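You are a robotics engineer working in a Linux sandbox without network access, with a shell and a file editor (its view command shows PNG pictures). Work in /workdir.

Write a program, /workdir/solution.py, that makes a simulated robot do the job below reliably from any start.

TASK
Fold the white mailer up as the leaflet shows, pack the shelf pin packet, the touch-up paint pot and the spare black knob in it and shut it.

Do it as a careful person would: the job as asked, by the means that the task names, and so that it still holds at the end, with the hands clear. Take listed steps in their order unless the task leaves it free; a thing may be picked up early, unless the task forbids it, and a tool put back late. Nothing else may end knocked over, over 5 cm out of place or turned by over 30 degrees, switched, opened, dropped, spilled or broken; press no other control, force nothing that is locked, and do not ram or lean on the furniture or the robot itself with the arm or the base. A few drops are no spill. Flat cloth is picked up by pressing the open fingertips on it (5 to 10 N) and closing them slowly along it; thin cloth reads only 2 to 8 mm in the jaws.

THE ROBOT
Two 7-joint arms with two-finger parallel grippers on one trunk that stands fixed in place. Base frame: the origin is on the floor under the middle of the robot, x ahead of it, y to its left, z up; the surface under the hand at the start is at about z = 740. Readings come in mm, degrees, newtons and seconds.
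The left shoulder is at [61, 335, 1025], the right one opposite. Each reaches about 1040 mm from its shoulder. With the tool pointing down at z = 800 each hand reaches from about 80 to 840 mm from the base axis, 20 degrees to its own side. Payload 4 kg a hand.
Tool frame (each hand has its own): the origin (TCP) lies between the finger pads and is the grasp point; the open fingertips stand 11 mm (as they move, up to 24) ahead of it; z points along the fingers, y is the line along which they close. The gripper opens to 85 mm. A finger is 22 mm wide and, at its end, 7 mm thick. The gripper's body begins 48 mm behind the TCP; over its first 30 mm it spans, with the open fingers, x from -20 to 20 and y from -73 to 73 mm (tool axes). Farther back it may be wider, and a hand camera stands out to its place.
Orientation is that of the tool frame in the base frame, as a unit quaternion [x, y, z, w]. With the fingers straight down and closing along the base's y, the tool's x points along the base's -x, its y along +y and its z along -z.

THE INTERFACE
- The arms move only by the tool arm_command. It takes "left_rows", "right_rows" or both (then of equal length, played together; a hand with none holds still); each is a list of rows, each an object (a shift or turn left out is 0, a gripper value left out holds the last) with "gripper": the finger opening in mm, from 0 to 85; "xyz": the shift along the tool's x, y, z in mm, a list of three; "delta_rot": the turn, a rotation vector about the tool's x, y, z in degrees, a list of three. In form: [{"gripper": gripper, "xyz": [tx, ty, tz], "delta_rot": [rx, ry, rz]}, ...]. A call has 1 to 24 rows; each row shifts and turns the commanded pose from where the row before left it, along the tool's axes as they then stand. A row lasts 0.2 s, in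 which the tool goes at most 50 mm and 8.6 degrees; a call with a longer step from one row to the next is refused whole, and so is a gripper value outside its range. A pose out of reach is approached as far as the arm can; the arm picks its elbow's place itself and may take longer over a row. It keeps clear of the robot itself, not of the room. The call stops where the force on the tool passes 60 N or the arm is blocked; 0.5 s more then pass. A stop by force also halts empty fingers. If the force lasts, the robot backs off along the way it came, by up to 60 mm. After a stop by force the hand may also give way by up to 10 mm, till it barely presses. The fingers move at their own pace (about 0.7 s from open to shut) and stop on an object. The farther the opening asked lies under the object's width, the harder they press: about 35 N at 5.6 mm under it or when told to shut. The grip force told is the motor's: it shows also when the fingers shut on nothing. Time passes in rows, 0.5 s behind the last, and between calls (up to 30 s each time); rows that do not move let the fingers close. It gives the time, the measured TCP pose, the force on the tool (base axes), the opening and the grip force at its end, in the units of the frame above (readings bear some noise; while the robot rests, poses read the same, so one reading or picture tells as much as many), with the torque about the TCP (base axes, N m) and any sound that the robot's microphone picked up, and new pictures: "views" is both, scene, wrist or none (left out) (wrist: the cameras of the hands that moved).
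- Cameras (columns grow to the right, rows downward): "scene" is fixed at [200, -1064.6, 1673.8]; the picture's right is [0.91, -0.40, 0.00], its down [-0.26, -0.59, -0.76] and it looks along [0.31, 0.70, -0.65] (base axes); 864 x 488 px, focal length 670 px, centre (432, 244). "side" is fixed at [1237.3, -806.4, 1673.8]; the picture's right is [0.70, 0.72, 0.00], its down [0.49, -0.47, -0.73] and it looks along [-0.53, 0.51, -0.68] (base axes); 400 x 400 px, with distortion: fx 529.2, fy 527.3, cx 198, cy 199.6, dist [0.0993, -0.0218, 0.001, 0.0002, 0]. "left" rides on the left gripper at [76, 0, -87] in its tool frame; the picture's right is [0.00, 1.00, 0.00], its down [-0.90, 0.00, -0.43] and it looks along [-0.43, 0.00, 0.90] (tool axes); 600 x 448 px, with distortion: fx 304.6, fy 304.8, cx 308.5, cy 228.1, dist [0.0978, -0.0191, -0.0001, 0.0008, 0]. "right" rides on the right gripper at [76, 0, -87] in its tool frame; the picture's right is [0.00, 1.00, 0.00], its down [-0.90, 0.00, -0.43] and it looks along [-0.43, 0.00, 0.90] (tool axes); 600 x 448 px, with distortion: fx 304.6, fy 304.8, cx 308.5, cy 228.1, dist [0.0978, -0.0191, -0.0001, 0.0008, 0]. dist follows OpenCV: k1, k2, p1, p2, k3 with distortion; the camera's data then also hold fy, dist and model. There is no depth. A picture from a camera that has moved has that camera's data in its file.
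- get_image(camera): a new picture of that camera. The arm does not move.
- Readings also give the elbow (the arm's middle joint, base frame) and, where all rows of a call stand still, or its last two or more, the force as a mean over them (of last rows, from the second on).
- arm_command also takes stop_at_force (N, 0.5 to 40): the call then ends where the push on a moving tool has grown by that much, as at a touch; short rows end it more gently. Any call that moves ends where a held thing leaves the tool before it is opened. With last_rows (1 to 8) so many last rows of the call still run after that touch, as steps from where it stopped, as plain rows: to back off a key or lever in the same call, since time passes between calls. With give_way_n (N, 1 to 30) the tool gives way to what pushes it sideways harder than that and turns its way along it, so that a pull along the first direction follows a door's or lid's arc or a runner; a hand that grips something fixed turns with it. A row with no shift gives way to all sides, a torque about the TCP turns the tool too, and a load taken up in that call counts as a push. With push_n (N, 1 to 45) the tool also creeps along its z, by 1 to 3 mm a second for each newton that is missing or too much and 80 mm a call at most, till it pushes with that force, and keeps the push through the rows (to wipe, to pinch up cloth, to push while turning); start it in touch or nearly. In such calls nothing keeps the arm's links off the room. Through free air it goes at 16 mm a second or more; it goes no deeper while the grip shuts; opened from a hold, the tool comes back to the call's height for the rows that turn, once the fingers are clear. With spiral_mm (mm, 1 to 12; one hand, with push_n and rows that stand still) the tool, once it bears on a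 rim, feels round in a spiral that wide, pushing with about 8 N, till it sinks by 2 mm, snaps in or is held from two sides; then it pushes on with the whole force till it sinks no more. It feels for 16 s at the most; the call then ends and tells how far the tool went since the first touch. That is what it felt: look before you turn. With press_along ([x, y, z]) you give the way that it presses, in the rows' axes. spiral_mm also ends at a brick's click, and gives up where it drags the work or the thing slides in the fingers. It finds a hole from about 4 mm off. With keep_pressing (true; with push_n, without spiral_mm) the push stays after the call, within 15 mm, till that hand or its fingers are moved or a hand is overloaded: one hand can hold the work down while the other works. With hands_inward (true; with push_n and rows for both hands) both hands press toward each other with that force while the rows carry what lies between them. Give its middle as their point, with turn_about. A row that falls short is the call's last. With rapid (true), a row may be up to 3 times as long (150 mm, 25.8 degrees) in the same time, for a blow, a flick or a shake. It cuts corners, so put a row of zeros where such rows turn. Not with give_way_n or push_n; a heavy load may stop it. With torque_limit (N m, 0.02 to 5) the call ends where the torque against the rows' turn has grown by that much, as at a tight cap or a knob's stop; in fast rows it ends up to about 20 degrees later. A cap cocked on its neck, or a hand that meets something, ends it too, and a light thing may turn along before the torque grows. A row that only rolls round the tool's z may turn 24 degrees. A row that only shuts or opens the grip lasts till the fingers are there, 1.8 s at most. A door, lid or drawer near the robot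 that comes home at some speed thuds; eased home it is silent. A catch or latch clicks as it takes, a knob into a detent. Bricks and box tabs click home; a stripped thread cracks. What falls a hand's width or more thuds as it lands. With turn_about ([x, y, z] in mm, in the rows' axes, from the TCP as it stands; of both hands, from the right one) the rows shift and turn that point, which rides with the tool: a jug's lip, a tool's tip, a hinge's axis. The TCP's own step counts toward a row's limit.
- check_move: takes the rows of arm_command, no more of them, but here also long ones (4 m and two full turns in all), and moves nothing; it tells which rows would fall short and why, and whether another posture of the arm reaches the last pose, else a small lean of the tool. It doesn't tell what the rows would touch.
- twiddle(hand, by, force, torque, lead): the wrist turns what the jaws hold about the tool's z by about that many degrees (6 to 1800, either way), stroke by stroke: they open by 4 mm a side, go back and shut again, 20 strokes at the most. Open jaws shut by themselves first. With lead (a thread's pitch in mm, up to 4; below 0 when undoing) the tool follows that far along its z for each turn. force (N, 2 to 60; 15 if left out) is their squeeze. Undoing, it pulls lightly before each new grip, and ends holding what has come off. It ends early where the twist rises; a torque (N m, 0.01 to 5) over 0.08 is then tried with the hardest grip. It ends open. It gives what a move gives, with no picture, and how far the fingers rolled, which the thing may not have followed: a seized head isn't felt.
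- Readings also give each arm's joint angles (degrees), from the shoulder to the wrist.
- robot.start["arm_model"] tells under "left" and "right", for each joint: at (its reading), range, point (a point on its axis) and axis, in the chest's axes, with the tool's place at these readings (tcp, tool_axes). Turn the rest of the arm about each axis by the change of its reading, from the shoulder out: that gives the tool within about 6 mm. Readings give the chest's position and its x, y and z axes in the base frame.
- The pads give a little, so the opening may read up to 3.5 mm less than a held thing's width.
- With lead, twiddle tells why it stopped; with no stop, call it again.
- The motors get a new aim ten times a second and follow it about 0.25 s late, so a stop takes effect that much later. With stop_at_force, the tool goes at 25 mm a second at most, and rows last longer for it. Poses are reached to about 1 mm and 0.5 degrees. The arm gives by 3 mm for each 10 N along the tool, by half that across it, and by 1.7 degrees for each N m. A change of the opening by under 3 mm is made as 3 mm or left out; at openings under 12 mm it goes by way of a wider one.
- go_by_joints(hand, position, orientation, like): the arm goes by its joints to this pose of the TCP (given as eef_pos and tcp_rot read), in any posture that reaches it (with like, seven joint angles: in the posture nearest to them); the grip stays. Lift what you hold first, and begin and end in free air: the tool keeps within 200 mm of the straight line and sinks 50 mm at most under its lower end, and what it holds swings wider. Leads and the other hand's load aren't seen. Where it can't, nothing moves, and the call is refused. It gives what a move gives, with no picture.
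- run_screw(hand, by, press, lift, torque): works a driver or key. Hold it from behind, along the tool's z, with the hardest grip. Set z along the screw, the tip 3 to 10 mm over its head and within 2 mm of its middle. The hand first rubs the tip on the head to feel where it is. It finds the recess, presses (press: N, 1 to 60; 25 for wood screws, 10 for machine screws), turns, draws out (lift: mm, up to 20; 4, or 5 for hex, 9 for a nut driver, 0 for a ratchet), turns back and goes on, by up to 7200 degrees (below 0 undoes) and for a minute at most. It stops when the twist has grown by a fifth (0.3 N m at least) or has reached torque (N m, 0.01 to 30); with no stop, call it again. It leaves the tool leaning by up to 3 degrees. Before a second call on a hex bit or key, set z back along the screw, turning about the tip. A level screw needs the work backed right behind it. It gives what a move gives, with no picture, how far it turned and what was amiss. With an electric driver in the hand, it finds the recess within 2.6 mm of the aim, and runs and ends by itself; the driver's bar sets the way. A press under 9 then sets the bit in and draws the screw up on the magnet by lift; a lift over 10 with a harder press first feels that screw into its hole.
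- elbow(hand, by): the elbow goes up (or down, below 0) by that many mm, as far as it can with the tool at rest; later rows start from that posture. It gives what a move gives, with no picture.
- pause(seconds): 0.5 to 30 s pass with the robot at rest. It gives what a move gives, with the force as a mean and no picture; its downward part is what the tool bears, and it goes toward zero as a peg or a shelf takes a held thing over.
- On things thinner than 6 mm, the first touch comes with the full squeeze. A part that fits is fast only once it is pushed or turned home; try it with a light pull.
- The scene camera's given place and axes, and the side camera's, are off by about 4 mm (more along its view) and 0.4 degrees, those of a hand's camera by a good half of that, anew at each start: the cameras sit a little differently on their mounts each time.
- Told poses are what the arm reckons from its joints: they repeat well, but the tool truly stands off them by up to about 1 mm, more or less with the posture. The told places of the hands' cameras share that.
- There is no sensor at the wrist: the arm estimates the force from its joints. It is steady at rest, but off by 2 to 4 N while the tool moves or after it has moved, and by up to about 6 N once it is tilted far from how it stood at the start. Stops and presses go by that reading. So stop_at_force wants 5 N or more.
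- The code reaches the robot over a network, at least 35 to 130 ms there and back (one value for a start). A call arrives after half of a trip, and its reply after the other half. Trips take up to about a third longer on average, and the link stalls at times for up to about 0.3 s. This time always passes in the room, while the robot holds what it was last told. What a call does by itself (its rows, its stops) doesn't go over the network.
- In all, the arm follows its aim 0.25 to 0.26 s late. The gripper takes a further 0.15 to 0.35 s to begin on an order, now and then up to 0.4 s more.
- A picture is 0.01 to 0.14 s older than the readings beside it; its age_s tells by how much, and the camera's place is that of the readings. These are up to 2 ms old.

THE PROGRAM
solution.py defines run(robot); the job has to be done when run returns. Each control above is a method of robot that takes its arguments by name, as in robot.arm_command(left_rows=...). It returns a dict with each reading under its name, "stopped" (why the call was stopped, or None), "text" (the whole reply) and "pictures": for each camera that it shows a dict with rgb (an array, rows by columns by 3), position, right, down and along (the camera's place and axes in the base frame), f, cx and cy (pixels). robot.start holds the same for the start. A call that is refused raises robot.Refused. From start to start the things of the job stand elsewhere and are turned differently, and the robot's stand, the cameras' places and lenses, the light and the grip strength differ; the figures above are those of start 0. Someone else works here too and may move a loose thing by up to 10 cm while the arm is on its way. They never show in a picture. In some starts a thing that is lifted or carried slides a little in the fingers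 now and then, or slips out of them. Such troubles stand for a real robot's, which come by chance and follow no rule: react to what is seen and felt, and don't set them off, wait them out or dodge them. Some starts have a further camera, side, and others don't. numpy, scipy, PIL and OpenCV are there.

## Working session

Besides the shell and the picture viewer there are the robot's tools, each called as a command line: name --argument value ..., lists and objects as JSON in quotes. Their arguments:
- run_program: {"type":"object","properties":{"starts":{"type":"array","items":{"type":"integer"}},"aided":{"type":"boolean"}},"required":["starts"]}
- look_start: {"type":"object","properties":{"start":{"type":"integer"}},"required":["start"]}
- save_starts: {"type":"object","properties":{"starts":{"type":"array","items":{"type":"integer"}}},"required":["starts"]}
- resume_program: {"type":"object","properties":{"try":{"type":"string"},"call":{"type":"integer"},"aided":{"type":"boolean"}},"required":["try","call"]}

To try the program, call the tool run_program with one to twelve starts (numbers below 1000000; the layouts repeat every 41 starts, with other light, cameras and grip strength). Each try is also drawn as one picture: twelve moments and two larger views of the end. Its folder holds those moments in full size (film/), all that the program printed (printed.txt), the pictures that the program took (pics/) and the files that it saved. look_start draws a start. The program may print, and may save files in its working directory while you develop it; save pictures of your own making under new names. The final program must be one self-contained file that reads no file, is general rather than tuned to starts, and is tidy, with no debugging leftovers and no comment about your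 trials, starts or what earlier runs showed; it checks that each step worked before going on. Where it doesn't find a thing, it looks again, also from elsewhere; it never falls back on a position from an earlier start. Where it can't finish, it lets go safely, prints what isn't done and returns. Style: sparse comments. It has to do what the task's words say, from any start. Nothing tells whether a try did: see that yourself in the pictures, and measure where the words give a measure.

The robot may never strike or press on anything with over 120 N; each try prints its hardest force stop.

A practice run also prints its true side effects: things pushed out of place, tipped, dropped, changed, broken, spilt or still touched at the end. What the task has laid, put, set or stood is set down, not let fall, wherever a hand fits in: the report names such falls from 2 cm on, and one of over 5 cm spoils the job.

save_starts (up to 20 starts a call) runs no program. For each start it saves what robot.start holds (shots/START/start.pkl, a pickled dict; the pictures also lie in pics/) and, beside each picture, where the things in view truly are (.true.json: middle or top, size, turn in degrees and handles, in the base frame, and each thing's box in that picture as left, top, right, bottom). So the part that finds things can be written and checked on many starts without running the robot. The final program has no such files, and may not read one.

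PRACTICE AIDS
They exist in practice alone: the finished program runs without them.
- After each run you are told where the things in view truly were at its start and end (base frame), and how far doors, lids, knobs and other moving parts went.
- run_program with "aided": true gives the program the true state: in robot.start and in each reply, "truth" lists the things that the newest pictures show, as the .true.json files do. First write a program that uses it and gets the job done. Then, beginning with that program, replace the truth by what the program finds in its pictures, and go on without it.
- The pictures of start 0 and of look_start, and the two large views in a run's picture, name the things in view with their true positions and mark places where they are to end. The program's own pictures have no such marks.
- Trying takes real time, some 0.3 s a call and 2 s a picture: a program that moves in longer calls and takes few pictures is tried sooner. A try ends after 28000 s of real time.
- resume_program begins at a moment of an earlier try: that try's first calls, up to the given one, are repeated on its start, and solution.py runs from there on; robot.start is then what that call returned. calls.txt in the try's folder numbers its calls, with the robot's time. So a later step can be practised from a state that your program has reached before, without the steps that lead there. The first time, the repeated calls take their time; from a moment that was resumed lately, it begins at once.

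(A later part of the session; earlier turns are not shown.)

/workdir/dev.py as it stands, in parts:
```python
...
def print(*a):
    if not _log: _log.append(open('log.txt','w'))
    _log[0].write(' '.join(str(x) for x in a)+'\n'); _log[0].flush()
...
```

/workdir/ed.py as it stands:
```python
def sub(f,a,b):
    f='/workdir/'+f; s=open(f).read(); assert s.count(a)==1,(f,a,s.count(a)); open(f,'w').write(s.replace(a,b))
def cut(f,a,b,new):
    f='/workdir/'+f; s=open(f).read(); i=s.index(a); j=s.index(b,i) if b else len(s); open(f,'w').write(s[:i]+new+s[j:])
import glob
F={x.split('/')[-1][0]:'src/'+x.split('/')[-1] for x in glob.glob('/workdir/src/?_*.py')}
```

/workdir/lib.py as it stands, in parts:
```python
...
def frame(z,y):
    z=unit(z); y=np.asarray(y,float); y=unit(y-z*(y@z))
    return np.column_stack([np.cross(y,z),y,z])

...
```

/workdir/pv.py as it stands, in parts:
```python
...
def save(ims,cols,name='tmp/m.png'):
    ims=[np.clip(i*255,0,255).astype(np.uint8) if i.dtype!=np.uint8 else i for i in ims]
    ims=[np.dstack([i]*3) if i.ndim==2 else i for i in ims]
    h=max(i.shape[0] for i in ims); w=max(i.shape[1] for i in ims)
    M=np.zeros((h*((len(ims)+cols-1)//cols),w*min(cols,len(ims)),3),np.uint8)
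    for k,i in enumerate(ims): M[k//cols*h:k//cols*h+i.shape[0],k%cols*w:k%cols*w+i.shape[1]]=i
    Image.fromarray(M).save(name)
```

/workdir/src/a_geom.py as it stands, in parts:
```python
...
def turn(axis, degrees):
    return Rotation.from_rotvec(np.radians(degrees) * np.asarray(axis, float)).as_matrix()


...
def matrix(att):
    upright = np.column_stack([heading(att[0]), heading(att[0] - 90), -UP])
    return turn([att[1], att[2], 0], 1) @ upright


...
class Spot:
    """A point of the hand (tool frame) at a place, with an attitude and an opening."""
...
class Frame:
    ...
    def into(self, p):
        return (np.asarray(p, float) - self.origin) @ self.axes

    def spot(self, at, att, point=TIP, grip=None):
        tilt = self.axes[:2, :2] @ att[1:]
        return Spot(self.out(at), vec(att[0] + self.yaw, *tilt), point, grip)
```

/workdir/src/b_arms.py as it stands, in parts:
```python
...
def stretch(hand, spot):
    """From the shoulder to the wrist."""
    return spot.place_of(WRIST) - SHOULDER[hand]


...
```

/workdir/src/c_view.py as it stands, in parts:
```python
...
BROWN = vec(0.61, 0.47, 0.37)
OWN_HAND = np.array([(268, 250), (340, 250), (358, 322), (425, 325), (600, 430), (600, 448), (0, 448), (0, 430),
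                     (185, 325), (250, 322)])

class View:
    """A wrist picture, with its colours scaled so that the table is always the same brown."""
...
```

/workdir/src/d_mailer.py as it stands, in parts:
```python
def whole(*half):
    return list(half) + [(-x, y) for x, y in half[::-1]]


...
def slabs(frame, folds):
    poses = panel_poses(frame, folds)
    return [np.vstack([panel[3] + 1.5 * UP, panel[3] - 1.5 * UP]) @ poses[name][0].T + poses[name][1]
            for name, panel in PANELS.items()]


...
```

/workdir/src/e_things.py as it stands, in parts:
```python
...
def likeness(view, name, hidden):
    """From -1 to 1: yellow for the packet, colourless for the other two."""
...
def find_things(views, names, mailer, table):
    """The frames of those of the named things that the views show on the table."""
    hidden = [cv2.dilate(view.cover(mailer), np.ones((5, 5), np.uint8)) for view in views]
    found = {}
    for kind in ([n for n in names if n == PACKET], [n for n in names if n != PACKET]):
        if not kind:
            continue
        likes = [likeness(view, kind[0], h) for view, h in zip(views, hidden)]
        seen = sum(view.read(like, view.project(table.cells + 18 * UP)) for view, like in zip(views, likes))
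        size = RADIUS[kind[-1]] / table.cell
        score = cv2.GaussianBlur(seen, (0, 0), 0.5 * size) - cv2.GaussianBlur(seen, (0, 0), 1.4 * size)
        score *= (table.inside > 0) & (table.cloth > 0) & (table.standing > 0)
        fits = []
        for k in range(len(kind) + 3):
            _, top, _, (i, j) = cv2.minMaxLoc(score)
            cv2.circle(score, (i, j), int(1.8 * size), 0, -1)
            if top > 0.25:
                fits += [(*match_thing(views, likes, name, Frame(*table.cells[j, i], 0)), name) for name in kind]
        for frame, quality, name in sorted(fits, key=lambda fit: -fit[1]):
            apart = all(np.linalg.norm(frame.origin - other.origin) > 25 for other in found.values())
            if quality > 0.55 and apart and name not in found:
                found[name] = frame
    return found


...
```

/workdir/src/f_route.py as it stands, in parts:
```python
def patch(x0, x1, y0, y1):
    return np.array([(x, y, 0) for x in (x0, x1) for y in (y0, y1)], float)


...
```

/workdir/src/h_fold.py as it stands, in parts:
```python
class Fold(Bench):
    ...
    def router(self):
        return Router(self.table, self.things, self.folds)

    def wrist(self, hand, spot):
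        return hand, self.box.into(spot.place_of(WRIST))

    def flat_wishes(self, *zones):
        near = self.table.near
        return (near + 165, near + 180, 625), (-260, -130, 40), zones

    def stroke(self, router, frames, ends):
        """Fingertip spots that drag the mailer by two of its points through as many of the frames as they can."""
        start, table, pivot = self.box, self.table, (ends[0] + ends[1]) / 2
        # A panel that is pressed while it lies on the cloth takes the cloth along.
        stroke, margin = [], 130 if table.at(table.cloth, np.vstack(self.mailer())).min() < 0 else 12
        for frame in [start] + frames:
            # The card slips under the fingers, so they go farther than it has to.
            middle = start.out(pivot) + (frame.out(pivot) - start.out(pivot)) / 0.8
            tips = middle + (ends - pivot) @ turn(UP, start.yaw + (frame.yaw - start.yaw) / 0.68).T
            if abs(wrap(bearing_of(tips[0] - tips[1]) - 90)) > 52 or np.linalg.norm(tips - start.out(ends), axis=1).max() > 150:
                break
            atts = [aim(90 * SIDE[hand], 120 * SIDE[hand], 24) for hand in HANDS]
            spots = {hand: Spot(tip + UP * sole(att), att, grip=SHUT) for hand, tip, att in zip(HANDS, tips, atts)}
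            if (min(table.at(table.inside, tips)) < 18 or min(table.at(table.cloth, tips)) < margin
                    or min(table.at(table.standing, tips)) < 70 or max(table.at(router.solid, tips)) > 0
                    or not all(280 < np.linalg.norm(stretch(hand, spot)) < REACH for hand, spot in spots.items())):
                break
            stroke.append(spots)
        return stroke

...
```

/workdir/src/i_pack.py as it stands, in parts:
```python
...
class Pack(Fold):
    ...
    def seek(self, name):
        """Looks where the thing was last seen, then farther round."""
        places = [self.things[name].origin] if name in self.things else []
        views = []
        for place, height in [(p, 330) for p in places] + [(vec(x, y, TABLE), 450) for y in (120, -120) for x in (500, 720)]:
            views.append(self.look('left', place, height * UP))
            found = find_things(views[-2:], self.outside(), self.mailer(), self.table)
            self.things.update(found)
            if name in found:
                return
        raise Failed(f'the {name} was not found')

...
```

View /workdir/tmp/m.png

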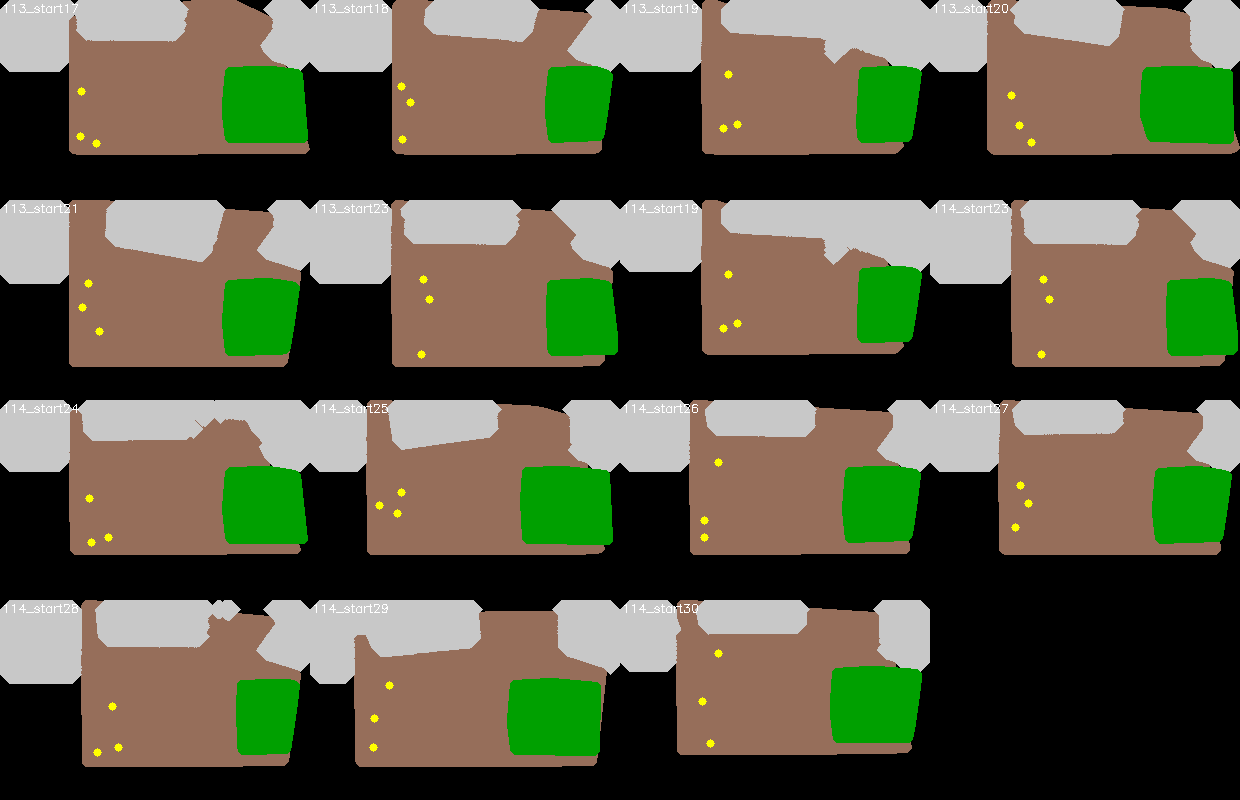

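```bash
cd /workdir && cat runs/114_start23/pics/408_left.json | head -c 900; echo; ls tmp/*.py | tr '\n' ' '; grep -n "def " lib.py | head -30; grep -ln "find_things" tmp/*.py *.py
```

```text
{"position": [785.4, 94.2, 1070.6], "right": [-0.504, -0.8637, 0.0003], "down": [-0.8326, 0.486, 0.2656], "along": [-0.2295, 0.1336, -0.9641], "f": 304.6, "cx": 308.5, "cy": 228.1, "fy": 304.8, "dist": [0.0978, -0.0191, -0.0001, 0.0008, 0], "model": "radial", "age_s": 0.035}
tmp/h_fold_103.py tmp/mk.py tmp/old_fold.py tmp/solution_105.py tmp/t1.py tmp/t10.py tmp/t11.py tmp/t12.py tmp/t13.py tmp/t14.py tmp/t15.py tmp/t16.py tmp/t17.py tmp/t18.py tmp/t2.py tmp/t20.py tmp/t21.py tmp/t22.py tmp/t23.py tmp/t3.py tmp/t4.py tmp/t5.py tmp/t6.py tmp/t7.py tmp/t8.py tmp/t9.py 7:def print(*a):
12:def unit(v):
15:def frame(z,y):
19:def project(cam,P):
29:    def __init__(s,robot):
33:    def meas(s,h):
35:    def sync(s,h):
37:    def rows(s,h,way,step=45,rstep=8):
51:    def move(s,left=None,right=None,step=45,rstep=8,**kw):
68:    def pic(s,c):
71:def camto(target,d,el,az):
78:def down(az):
81:def rz(a):
83:def tool(cam_az,lean_az=0,lean=0):
88:def low(R):
92:    def truth(s,cams=('scene','side'),tag=''):
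103:    def setbox(s,c=None,yaw=None):
106:    def W(s,tip,R,g=None,d=24):
109:    def tip(s,h,d=24):
111:    def F(s,h):
113:    def show(s,tag=''):
116:    def press(s,h,n=15,keep=True,rows=5):
121:    def raw(s,h,way,**kw):
126:    def along(s,h,v): return (s.R[h].T@s.B@unit(v)).tolist()
128:    def WP(s,pt,R,loc,g=None):
131:    def at(s,h,loc):
133:def rot(axis,deg): return Rot.from_rotvec(unit(axis)*np.radians(deg)).as_matrix()
134:def arcface(a,r,zmin=0.5):
tmp/mk.py
tmp/solution_105.py
tmp/t5.py
```

```bash
cd /workdir && cat > tmp/t24.py <<'E'
import dev,pickle,builtins,glob,json,sys
from dev import *
from PIL import Image
P=builtins.print
class A:
    def __init__(s,w=4): s.w=w; s.now={'right_elbow':vec(0,-900,1400),'left_elbow':vec(0,900,1400)}
    def width(s,h): return s.w
    def where(s,h,p): return vec(0,-900 if h=='right' else 900,1400)
def load(d,n,S,w=4):
    pic=json.load(open(f'{d}/pics/{n}.json')); pic['rgb']=np.array(Image.open(f'{d}/pics/{n}.png').convert('RGB'))
    return View(n.split('_')[1],pic,A(w),S['error'],S['table'])
if __name__=='__main__':
    d='runs/114_start23'; S=pickle.load(open(d+'/state_336.pkl','rb'))
    mt=match_thing
    def m(*a):
        r=mt(*a); P('   ',a[2],r[0].origin.round(),round(r[1],2),S['table'].at(S['table'].inside,[r[0].origin])); return r
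    dev.match_thing=m
    for n in ('380_left','408_left','414_left'):
        v=load(d,n,S); r=find_things([v],list(SOLIDS),slabs(S['box'],S['folds']),S['table']); P(n,{k:f.origin.round() for k,f in r.items()})
        like=likeness(v,POT,0*v.seen); Image.fromarray(((like+1)*127).astype(np.uint8)).save(f'tmp/like_{n}.png')
E
./R tmp/t24.py; ./M -s 0.7 'tmp/like_*_left.png'
```

```text
    shelf pin packet [682.  26. 740.] 0.94 [129.5]
    shelf pin packet [560.  92. 740.] 0.5 [64.]
    shelf pin packet [ 536. -136.  740.] 0.5 [208.]
    shelf pin packet [564. 140. 740.] 0.5 [16.]
    paint pot [602.   6. 740.] 0.49 [150.]
    black knob [600.   2. 740.] 0.78 [154.]
    paint pot [838.  81. 740.] 0.56 [75.]
    black knob [833.  83. 740.] 0.47 [73.]
    paint pot [834.  74. 740.] 0.25 [81.5]
    black knob [830.  74. 740.] 0.23 [82.]
    paint pot [322. -38. 740.] 0.29 [-9.5]
    black knob [322. -41. 740.] 0.39 [-9.5]
    paint pot [ 546. -132.  740.] 0.5 [218.]
    black knob [ 552. -128.  740.] 0.21 [224.]
380_left {'shelf pin packet': array([682.,  26., 740.]), 'black knob': array([600.,   2., 740.]), 'paint pot': array([838.,  81., 740.])}
    shelf pin packet [660. 156. 740.] 0.5 [-4.]
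    shelf pin packet [980. 152. 740.] 0.0 [4.]
    shelf pin packet [516. 104. 740.] 0.37 [52.]
    shelf pin packet [ 548. -142.  740.] 0.3 [219.5]
    paint pot [600.   4. 740.] 0.39 [152.]
    black knob [602.   0. 740.] 0.68 [155.5]
    paint pot [842.  74. 740.] 0.03 [82.]
    black knob [844.  74. 740.] 0.0 [82.]
    paint pot [634. 144. 740.] 0.71 [12.5]
    black knob [636. 140. 740.] 0.53 [16.]
    paint pot [834. -30. 740.] 0.38 [153.5]
    black knob [832. -30. 740.] 0.31 [155.5]
    paint pot [650. 142. 740.] 0.35 [14.]
    black knob [660. 140. 740.] 0.36 [16.]
408_left {'paint pot': array([634., 144., 740.]), 'black knob': array([602.,   0., 740.])}
    shelf pin packet [364. 156. 740.] 0.25 [-8.]
    paint pot [602.   7. 740.] 0.47 [149.]
    black knob [600.   2. 740.] 0.78 [154.]
    paint pot [382.  33. 740.] 0.92 [54.5]
    black knob [383.  32. 740.] 0.32 [55.]
    paint pot [382.  33. 740.] 0.92 [54.5]
    black knob [377.  30. 740.] 0.5 [49.]
    paint pot [318.  70. 740.] 0.21 [-14.5]
    black knob [318.  71. 740.] 0.15 [-14.]
    paint pot [318.  47. 740.] 0.24 [-14.5]
    black knob [318.  47. 740.] 0.11 [-14.5]
414_left {'paint pot': array([382.,  33., 740.]), 'black knob': array([600.,   2., 740.])}
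3 (1260, 313)
```

View /workdir/tmp/m.png

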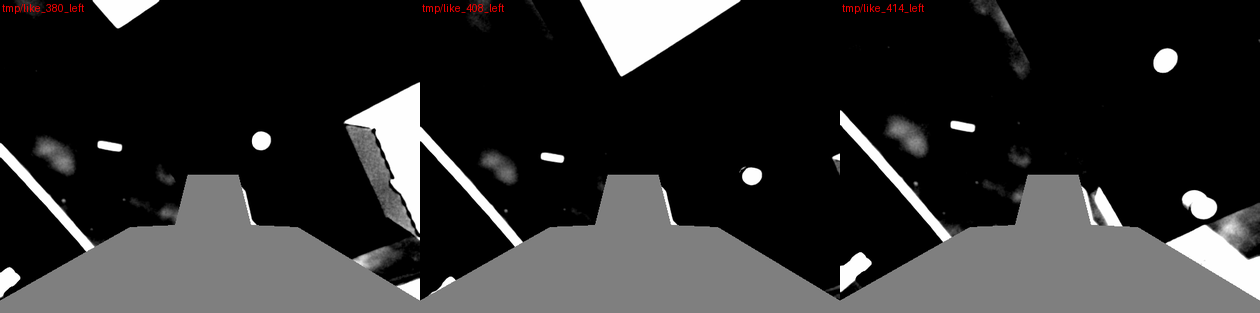

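```bash
cd /workdir && ./R - <<'E'
from ed import *
sub(F['c'],"""OWN_HAND = np.array([(268, 250), (340, 250), (358, 322), (425, 325), (600, 430), (600, 448), (0, 448), (0, 430),
                     (185, 325), (250, 322)])""","""OWN_HAND = np.array([(264, 246), (350, 246), (370, 317), (430, 319), (600, 422), (600, 448), (0, 448), (0, 424),
                     (183, 319), (246, 317)])""")
sub(F['e'],"""            if quality > 0.55 and apart and name not in found:""","""            if quality > 0.55 and apart and name not in found and table.at(table.standing, [frame.origin])[0] > 12:""")
E
./R tmp/t24.py | grep _left; python - <<'E'
import json,glob
import numpy as np
for f in sorted(glob.glob('/workdir/runs/11[34]_*/pics/000_left.json'))[:16]:
    d=json.load(open(f)); print(f[14:28],d['f'],d['cx'],d['cy'], json.load(open(f.replace('left','right')))['cx'])
E
cat > tmp/t25.py <<'E'
import dev,pickle,builtins
from dev import *
P=builtins.print
J=Job.__new__(Job); J.__dict__.update(pickle.load(open('runs/114_start30/state_016.pkl','rb')))
w=J.flat_wishes((patch(-8, 68, -158, -100), 3, 0.3), (patch(-20, 60, 265, 322), 3, 0.03))
r=J.router(); fr=r.way(J.box,180,w)
points = [vec(*p, 3) for p in whole((72, -88), (76, -46), (76, 46), (62, 112), (60, 205), (104, -76), (104, 76), (135, 0))]
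pairs = [np.array([p, q]) for p in points for q in points if 155 < np.linalg.norm(p - q) < 300]
pairs.sort(key=lambda ends: np.linalg.norm(ends.mean(0) - 50 * EY) - 0.5 * np.linalg.norm(ends[0] - ends[1]))
st=max((J.stroke(r,fr,e) for e in pairs),key=len)
for s in st: P(*[f'{h} {sp.at} box{J.box.into(sp.at)} arm {np.linalg.norm(stretch(h,sp)):.0f}' for h,sp in s.items()])
E
./R tmp/t25.py
```

```text
380_left {'shelf pin packet': array([682.,  26., 740.]), 'black knob': array([600.,   2., 740.])}
408_left {'black knob': array([602.,   0., 740.])}
414_left {'paint pot': array([382.,  33., 740.]), 'black knob': array([600.,   2., 740.])}
113_start17/pi 304.6 308.5 228.1 308.5
113_start18/pi 304.6 308.5 228.1 308.5
113_start19/pi 304.6 308.5 228.1 308.5
113_start20/pi 304.6 308.5 228.1 308.5
113_start21/pi 304.6 308.5 228.1 308.5
113_start23/pi 304.6 308.5 228.1 308.5
114_start19/pi 304.6 308.5 228.1 308.5
114_start23/pi 304.6 308.5 228.1 308.5
114_start24/pi 304.6 308.5 228.1 308.5
114_start25/pi 304.6 308.5 228.1 308.5
114_start26/pi 304.6 308.5 228.1 308.5
114_start27/pi 304.6 308.5 228.1 308.5
114_start28/pi 304.6 308.5 228.1 308.5
114_start29/pi 304.6 308.5 228.1 308.5
114_start30/pi 304.6 308.5 228.1 308.5
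left [528.9  14.8 748.8] box[-135.    -0.     8.8] arm 449 right [ 696.6 -137.6  748.8] box[ 62.  112.    8.8] arm 574
left [520.3  16.7 748.8] box[-139.5   -7.6    8.8] arm 441 right [ 688.  -135.7  748.8] box[ 57.5 104.4   8.8] arm 566
left [515.3  16.7 748.8] box[-141.   -12.3    8.8] arm 436 right [ 683.  -135.7  748.8] box[56.  99.7  8.8] arm 561
left [510.3  16.7 748.8] box[-142.6  -17.1    8.8] arm 432 right [ 678.  -135.7  748.8] box[54.4 94.9  8.8] arm 556
left [505.3  16.7 748.8] box[-144.1  -21.9    8.8] arm 427 right [ 673.  -135.7  748.8] box[52.9 90.1  8.8] arm 551
left [500.3  16.7 748.8] box[-145.7  -26.6    8.8] arm 423 right [ 668.  -135.7  748.8] box[51.3 85.4  8.8] arm 546
left [532.3  25.3 748.8] box[-143.9    6.5    8.8] arm 448 right [ 656.7 -164.1  748.8] box[74.8 65.8  8.8] arm 531
left [566.4  26.3 748.8] box[-134.3   39.3    8.8] arm 478 right [ 639.6 -188.1  748.8] box[92.3 42.1  8.8] arm 512
left [600.8  19.3 748.8] box[-116.9   69.7    8.8] arm 513 right [ 618.1 -206.7  748.8] box[103.2  15.9   8.8] arm 490
left [633.4   4.1 748.8] box[-92.3  96.    8.8] arm 548 right [ 593.8 -219.   748.8] box[107.4 -11.1   8.8] arm 466
left [662.4  -8.5 748.8] box[-71.3 119.6   8.8] arm 580 right [ 568.3 -214.7  748.8] box[ 95.4 -34.    8.8] arm 440
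```

```bash
cd /workdir && cat > solution.py <<'E'
def run(robot):
    print(robot.start['text'][:1500])
    for c in ('scene','side'):
        try: robot.get_image(camera=c)
        except robot.Refused: pass
E
```

```text
(no output)
```

resume_program --try "114_start30" --call 19 --aided true

```text
start 30: the program ran to its end; ended at 52 s after 2 calls; force stops 1, the hardest at 60 N; side effects: spares box back is still touched; spares box left side is still touched; picture: runs/115_start30/film.png
truly, at the start (base frame, mm): white mailer middle [572.0, -114.0, 741.0], turned -72.0 degrees; shelf pin packet middle [595.0, 147.0, 750.0], turned 168.0 degrees; white mailer inside top [576.0, -113.0, 743.0], turned -72.0 degrees; touch-up paint pot middle [428.0, 121.0, 755.0], turned 80.0 degrees; spare black knob middle [788.0, 84.0, 752.0], turned 23.0 degrees; white mailer right front ear middle [525.0, -245.0, 741.0], turned to -0.0 degrees (shut 90.0, open 0.0); white mailer front wall middle [491.0, -140.0, 741.0], turned to 0.0 degrees (shut 90.0, open 0.0); white mailer right outer wall middle [608.0, -226.0, 741.0], turned to -0.0 degrees (shut 90.0, open 0.0); white mailer right wall top middle [618.0, -258.0, 741.0], turned to 0.0 degrees (shut 90.0, open 0.0); white mailer right inner wall middle [628.0, -288.0, 741.0], turned to 0.0 degrees (shut 90.0, open 0.0); white mailer left inner wall middle [516.0, 60.0, 741.0], turned to 0.0 degrees (shut 90.0, open 0.0); white mailer left front ear middle [458.0, -35.0, 741.0], turned to -0.0 degrees (shut 90.0, open 0.0); white mailer right back ear middle [686.0, -193.0, 741.0], turned to 0.0 degrees (shut 90.0, open 0.0); white mailer left wall top middle [526.0, 30.0, 741.0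], turned to 0.0 degrees (shut 90.0, open 0.0); white mailer back wall middle [654.0, -88.0, 741.0], turned to -0.0 degrees (shut 90.0, open 0.0); white mailer left outer wall middle [536.0, -2.0, 741.0], turned to -0.0 degrees (shut 90.0, open 0.0)
truly, at the end (base frame, mm): white mailer middle [559.0, -117.0, 742.0], turned -78.0 degrees; shelf pin packet middle [595.0, 147.0, 750.0], turned 168.0 degrees; white mailer inside top [563.0, -116.0, 743.0], turned -78.0 degrees; touch-up paint pot middle [428.0, 121.0, 755.0], turned 80.0 degrees; spare black knob middle [788.0, 84.0, 752.0], turned 23.0 degrees; white mailer left wall top middle [528.0, 31.0, 742.0], turned to 1.2 degrees (shut 90.0, open 0.0); white mailer left outer wall middle [534.0, -1.0, 741.0], turned to -0.0 degrees (shut 90.0, open 0.0); white mailer left inner wall middle [521.0, 62.0, 742.0], turned to -0.0 degrees (shut 90.0, open 0.0); white mailer right back ear middle [665.0, -207.0, 742.0], turned to 0.2 degrees (shut 90.0, open 0.0); white mailer back wall middle [643.0, -99.0, 741.0], turned to -0.0 degrees (shut 90.0, open 0.0); white mailer right lid wing middle [747.0, -178.0, 742.0], turned to 0.2 degrees (shut 90.0, open 0.0); white mailer left front ear middle [453.0, -27.0, 742.0], turned to 0.0 degrees (shut 90.0, open 0.0); white mailer left back ear middle [619.0, 8.0, 742.0], turned to 0.0 degrees (shut 90.0, open 0.0); white mailer lid middle [726.0, -81.0, 742.0], turned to 0.0 degrees (shut 90.0, open 0.0); white mailer right outer wall middle [584.0, -232.0, 742.0], turned to 0.0 degrees (shut 90.0, open 0.0); white mailer right wall top middle [591.0, -264.0, 742.0], turned to -0.0 degrees (shut 90.0, open 0.0)
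truly, parts that move: white mailer right front ear turns from 90 (shut) to 0 (open) degrees: -0 at the start, -0 to -0 on the way, -0 at the end; white mailer front wall turns from 90 (shut) to 0 (open) degrees: 0 at the start, 0 to 0 on the way, 0 at the end; white mailer right outer wall turns from 90 (shut) to 0 (open) degrees: -0 at the start, -0 to -0 on the way, 0 at the end; white mailer right wall top turns from 90 (shut) to 0 (open) degrees: 0 at the start, 0 to 0 on the way, -0 at the end; white mailer right inner wall turns from 90 (shut) to 0 (open) degrees: 0 at the start, 0 to 0 on the way, 0 at the end; white mailer left inner wall turns from 90 (shut) to 0 (open) degrees: 0 at the start, 0 to 0 on the way, -0 at the end; white mailer left front ear turns from 90 (shut) to 0 (open) degrees: -0 at the start, -0 to -0 on the way, 0 at the end; white mailer right back ear turns from 90 (shut) to 0 (open) degrees: 0 at the start, 0 to 0.2 on the way, 0.2 at the end
time: 52.0
left_eef_pos: [525.4, 24.0, 769.2]
left_tcp_rot: [0.694, 0.688, -0.06, 0.202]
left_force: [1.9, 0.5, 1.1]
left_ft_torque: [-0.08, 0.31, -0.07]
left_gripper_width: 2.9
left_gripper_force: 0.0
left_joint angles: [11.3, 47.0, -21.3, 105.7, 3.4, 9.7, -116.3]
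left_elbow: [360.9, 275.9, 1313.0]
right_eef_pos: [666.7, -161.7, 768.5]
right_tcp_rot: [0.69, -0.689, -0.041, -0.218]
right_force: [0.5, -1.8, 5.4]
right_ft_torque: [-0.3, 0.26, -0.16]
right_gripper_width: 3.5
right_gripper_force: 0.1
right_joint angles: [-11.4, 56.6, -31.1, 86.8, 13.0, 24.8, -104.3]
right_elbow: [400.8, -404.9, 1258.9]
left joints allow a turn about the tool's z of: [350.0, -120.0]
right joints allow a turn about the tool's z of: [130.0, -320.0]
chest position: [-0.0, 0.1, 1024.8]
chest axes: [[1.0, 0.0, 0.0001], [0.0, 1.0, 0.0], [-0.0001, 0.0, 1.0]]
stops so far: 1, the hardest at 60 N
stopped in row 15 (left hand): the force on the tool passed its limit at 60 N (the readings are from after the stop); the commanded pose is now the measured one
```

```bash
cd /workdir && ls runs/115_start30/pics; ./M -c 2 -s 1 'runs/115_start30/pics/0*_scene.png' 'runs/115_start30/pics/0*_side.png'
```

```text
027_scene.json
027_scene.png
028_side.json
028_side.png
2 (1728, 488)
```

View /workdir/tmp/m.png

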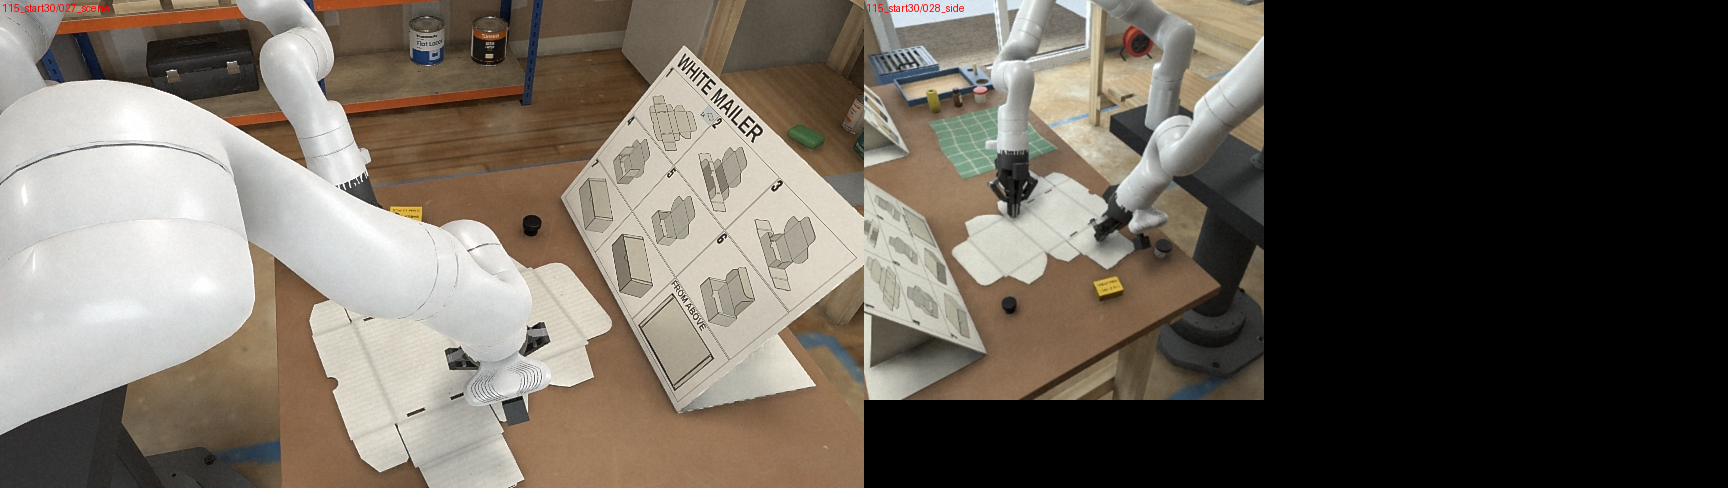

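```bash
cd /workdir && cat > tmp/t26.py <<'E'
import dev,builtins
from dev import *
P=builtins.print
def bend(hand,spot,sw):
    a=stretch(hand,spot); d=np.linalg.norm(a); u=a/d
    if d>730: return -1
    c=(420**2+d*d-314**2)/(2*420*d); up=UP-u*u[2]; up/=np.linalg.norm(up); up=turn(u,-sw*SIDE[hand])@up
    e=420*(c*u+math.sqrt(1-c*c)*up); f=(a-e)/314
    return math.degrees(math.acos(f@matrix(spot.att)[:,2]))
for name,fn in (('120',lambda x:120),('interp',lambda x:np.interp(x,[560,720],[75,120]))):
    P(name)
    for y in (150,50,-50,-150,-250):
        P(y,[ '%d/%d/%d'%(*[bend('left',Spot([x,y,749],aim(90,fn(x),24)),s) for s in (0,20)],np.linalg.norm(stretch('left',Spot([x,y,749],aim(90,fn(x),24))))) for x in range(380,801,60)])
E
./R tmp/t26.py
```

```text
120
150 ['21/14/261', '18/4/319', '18/5/378', '22/13/437', '27/21/496', '34/30/555', '42/39/615', '53/51/675']
50 ['15/14/303', '12/7/354', '14/7/408', '19/13/463', '25/21/519', '33/30/576', '42/40/634', '54/53/692']
-50 ['6/14/367', '7/11/411', '13/12/458', '19/18/508', '27/25/559', '35/34/613', '45/44/667', '62/62/722']
-150 ['5/17/445', '11/17/482', '17/20/522', '24/25/567', '32/32/613', '42/41/662', '56/55/713', '-1/-1/765']
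-250 ['16/24/531', '21/26/562', '27/30/597', '34/35/636', '43/44/678', '58/58/723', '-1/-1/769', '-1/-1/818']
interp
150 ['31/20/359', '36/28/418', '43/36/478', '50/45/537', '46/41/557', '42/38/578', '42/39/615', '53/51/675']
50 ['29/18/387', '35/26/442', '41/35/499', '49/44/556', '45/40/575', '41/37/596', '42/40/634', '54/53/692']
-50 ['29/19/436', '35/28/486', '42/36/538', '49/45/592', '45/42/608', '42/40/630', '45/44/667', '62/62/722']
-150 ['31/24/501', '38/32/545', '45/41/592', '54/50/641', '50/48/656', '48/47/677', '56/55/713', '-1/-1/765']
-250 ['37/33/576', '44/40/615', '52/50/656', '63/62/701', '62/61/714', '-1/-1/734', '-1/-1/769', '-1/-1/818']
```

```bash
cd /workdir && ./R - <<'E'
from ed import *
sub(F['h'],"""            atts = [aim(90 * SIDE[hand], 120 * SIDE[hand], 24) for hand in HANDS]
""","""            # Leaning back adds reach, but close to the robot it would straighten the wrist.
            atts = [aim(90 * SIDE[hand], np.interp(tip[0], [560, 700], [85, 120]) * SIDE[hand], 24) for hand, tip in zip(HANDS, tips)]
""")
sub(F['i'],"""            self.things.update(found)
            if name in found:
                return
""","""            self.things.update({other: frame for other, frame in found.items() if other == name or other not in self.things
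                                or np.linalg.norm(frame.origin - self.things[other].origin) < 130})
            if name in found:
                return
""")
E
./R tmp/t22.py 2>&1 | cut -c1-150; ./D
```

```text
0 (560,-184) cl 24/50 th 23/52 | [-76 -46] [ 62 112] | (528,-244) cl 56/57 th 16/19 | (468,-320) cl 103/103 th 55/91
1 (492,-136) cl -6/-6 th 26/50 | [104 -76] [-62 112] | (492,-192) cl 4/9 th 16/18 | (476,-296) cl 27/27 th 78/117
2 (548,-132) cl 46/50 th 29/29 | [ 76 -46] [-60 205] | (528,-196) cl 40/53 th 19/19 | (524,-260) cl 111/111 th 38/65
3 (528,-160) cl 8/26 th 16/16 | [-72 -88] [-62 112] | (524,-208) cl 20/45 th 17/31 | (492,-296) cl 79/79 th 34/56
4 (544,-168) cl 8/18 th 19/63 | [-76 -46] [76 46] | (520,-220) cl 29/33 th 18/19 | (472,-304) cl 71/71 th 67/103
5 (500,-84) cl 24/50 th 25/46 | [-76 -46] [76 46] | (500,-156) cl 45/45 th 24/53 | (488,-280) cl 43/43 th 122/169
6 (484,-52) cl 26/34 th 17/17 | [104 -76] [-62 112] | (480,-148) cl 5/5 th 17/17 | (488,-256) cl 19/19 th 77/125
7 (548,-136) cl 28/50 th 20/83 | [-76  46] [104  76] | (520,-164) cl 84/89 th 26/30 | (492,-268) cl 107/107 th 91/135
8 (624,-36) cl 26/50 th 69/69 | [ 76 -46] [-60 205] | (548,-136) cl 17/17 th 69/96 | (548,-188) cl 87/87 th 121/143
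9 (500,-96) cl 12/42 th 20/63 | [-135    0] [ 76 -46] | (500,-164) cl 41/41 th 18/35 | (500,-252) cl 75/75 th 87/123
10 (596,-88) cl 11/46 th 18/27 | [-76 -46] [ 62 112] | (548,-160) cl 41/41 th 27/45 | (512,-268) cl 57/57 th 100/147
11 (500,-40) cl 12/46 th 18/22 | [-135    0] [ 62 112] | (500,-136) cl 17/17 th 45/58 | (500,-252) cl 23/23 th 113/153
12 (500,-40) cl 15/42 th 17/60 | [-76  46] [104  76] | (500,-136) cl 13/13 th 30/60 | (500,-200) cl 71/71 th 96/124
13 (528,-256) cl -26/-26 th 17/45 | [-72 -88] [-62 112] | (544,-232) cl 17/69 th 12/16 | (540,-276) cl 147/147 th 14/14
14 (500,-88) cl 8/46 th 15/19 | [-104   76] [104  76] | (500,-164) cl 37/37 th 17/21 | (472,-300) cl 23/23 th 93/158
15 (600,-84) cl 24/50 th 20/55 | [-104   76] [135   0] | (548,-164) cl 37/37 th 21/38 | (520,-252) cl 71/71 th 83/122
16 (548,-84) cl 35/50 th 19/48 | [-76 -46] [ 62 112] | (520,-156) cl 45/45 th 42/68 | (508,-212) cl 111/111 th 100/124
17 (576,-84) cl 50/50 th 48/59 | [ 76 -46] [-60 205] | (520,-156) cl 45/45 th 19/44 | (520,-208) cl 115/115 th 65/85
18 (548,-136) cl 28/50 th 18/82 | [-104  -76] [ 76 -46] | (520,-164) cl 84/89 th 22/22 | (496,-272) cl 103/103 th 81/130
19 (604,-144) cl 18/48 th 27/27 | [-72 -88] [-62 112] | (532,-236) cl 17/21 th 19/20 | (476,-296) cl 83/83 th 56/80
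20 (604,-60) cl 10/26 th 21/38 | [ 76 -46] [ 62 112] | (536,-140) cl 12/13 th 17/19 | (520,-244) cl 31/31 th 71/102
21 (548,-108) cl 8/26 th 15/60 | [104 -76] [-76 -46] | (520,-164) cl 36/37 th 17/20 | (500,-268) cl 55/55 th 76/124
22 (520,-132) cl 21/50 th 17/19 | [76 46] [-135    0] | (500,-192) cl 56/57 th 20/20 | (472,-296) cl 75/75 th 76/127
23 (508,-144) cl 8/46 th 19/19 | [-135    0] [ 62 112] | (508,-184) cl 68/73 th 17/26 | (472,-304) cl 75/75 th 66/112
```

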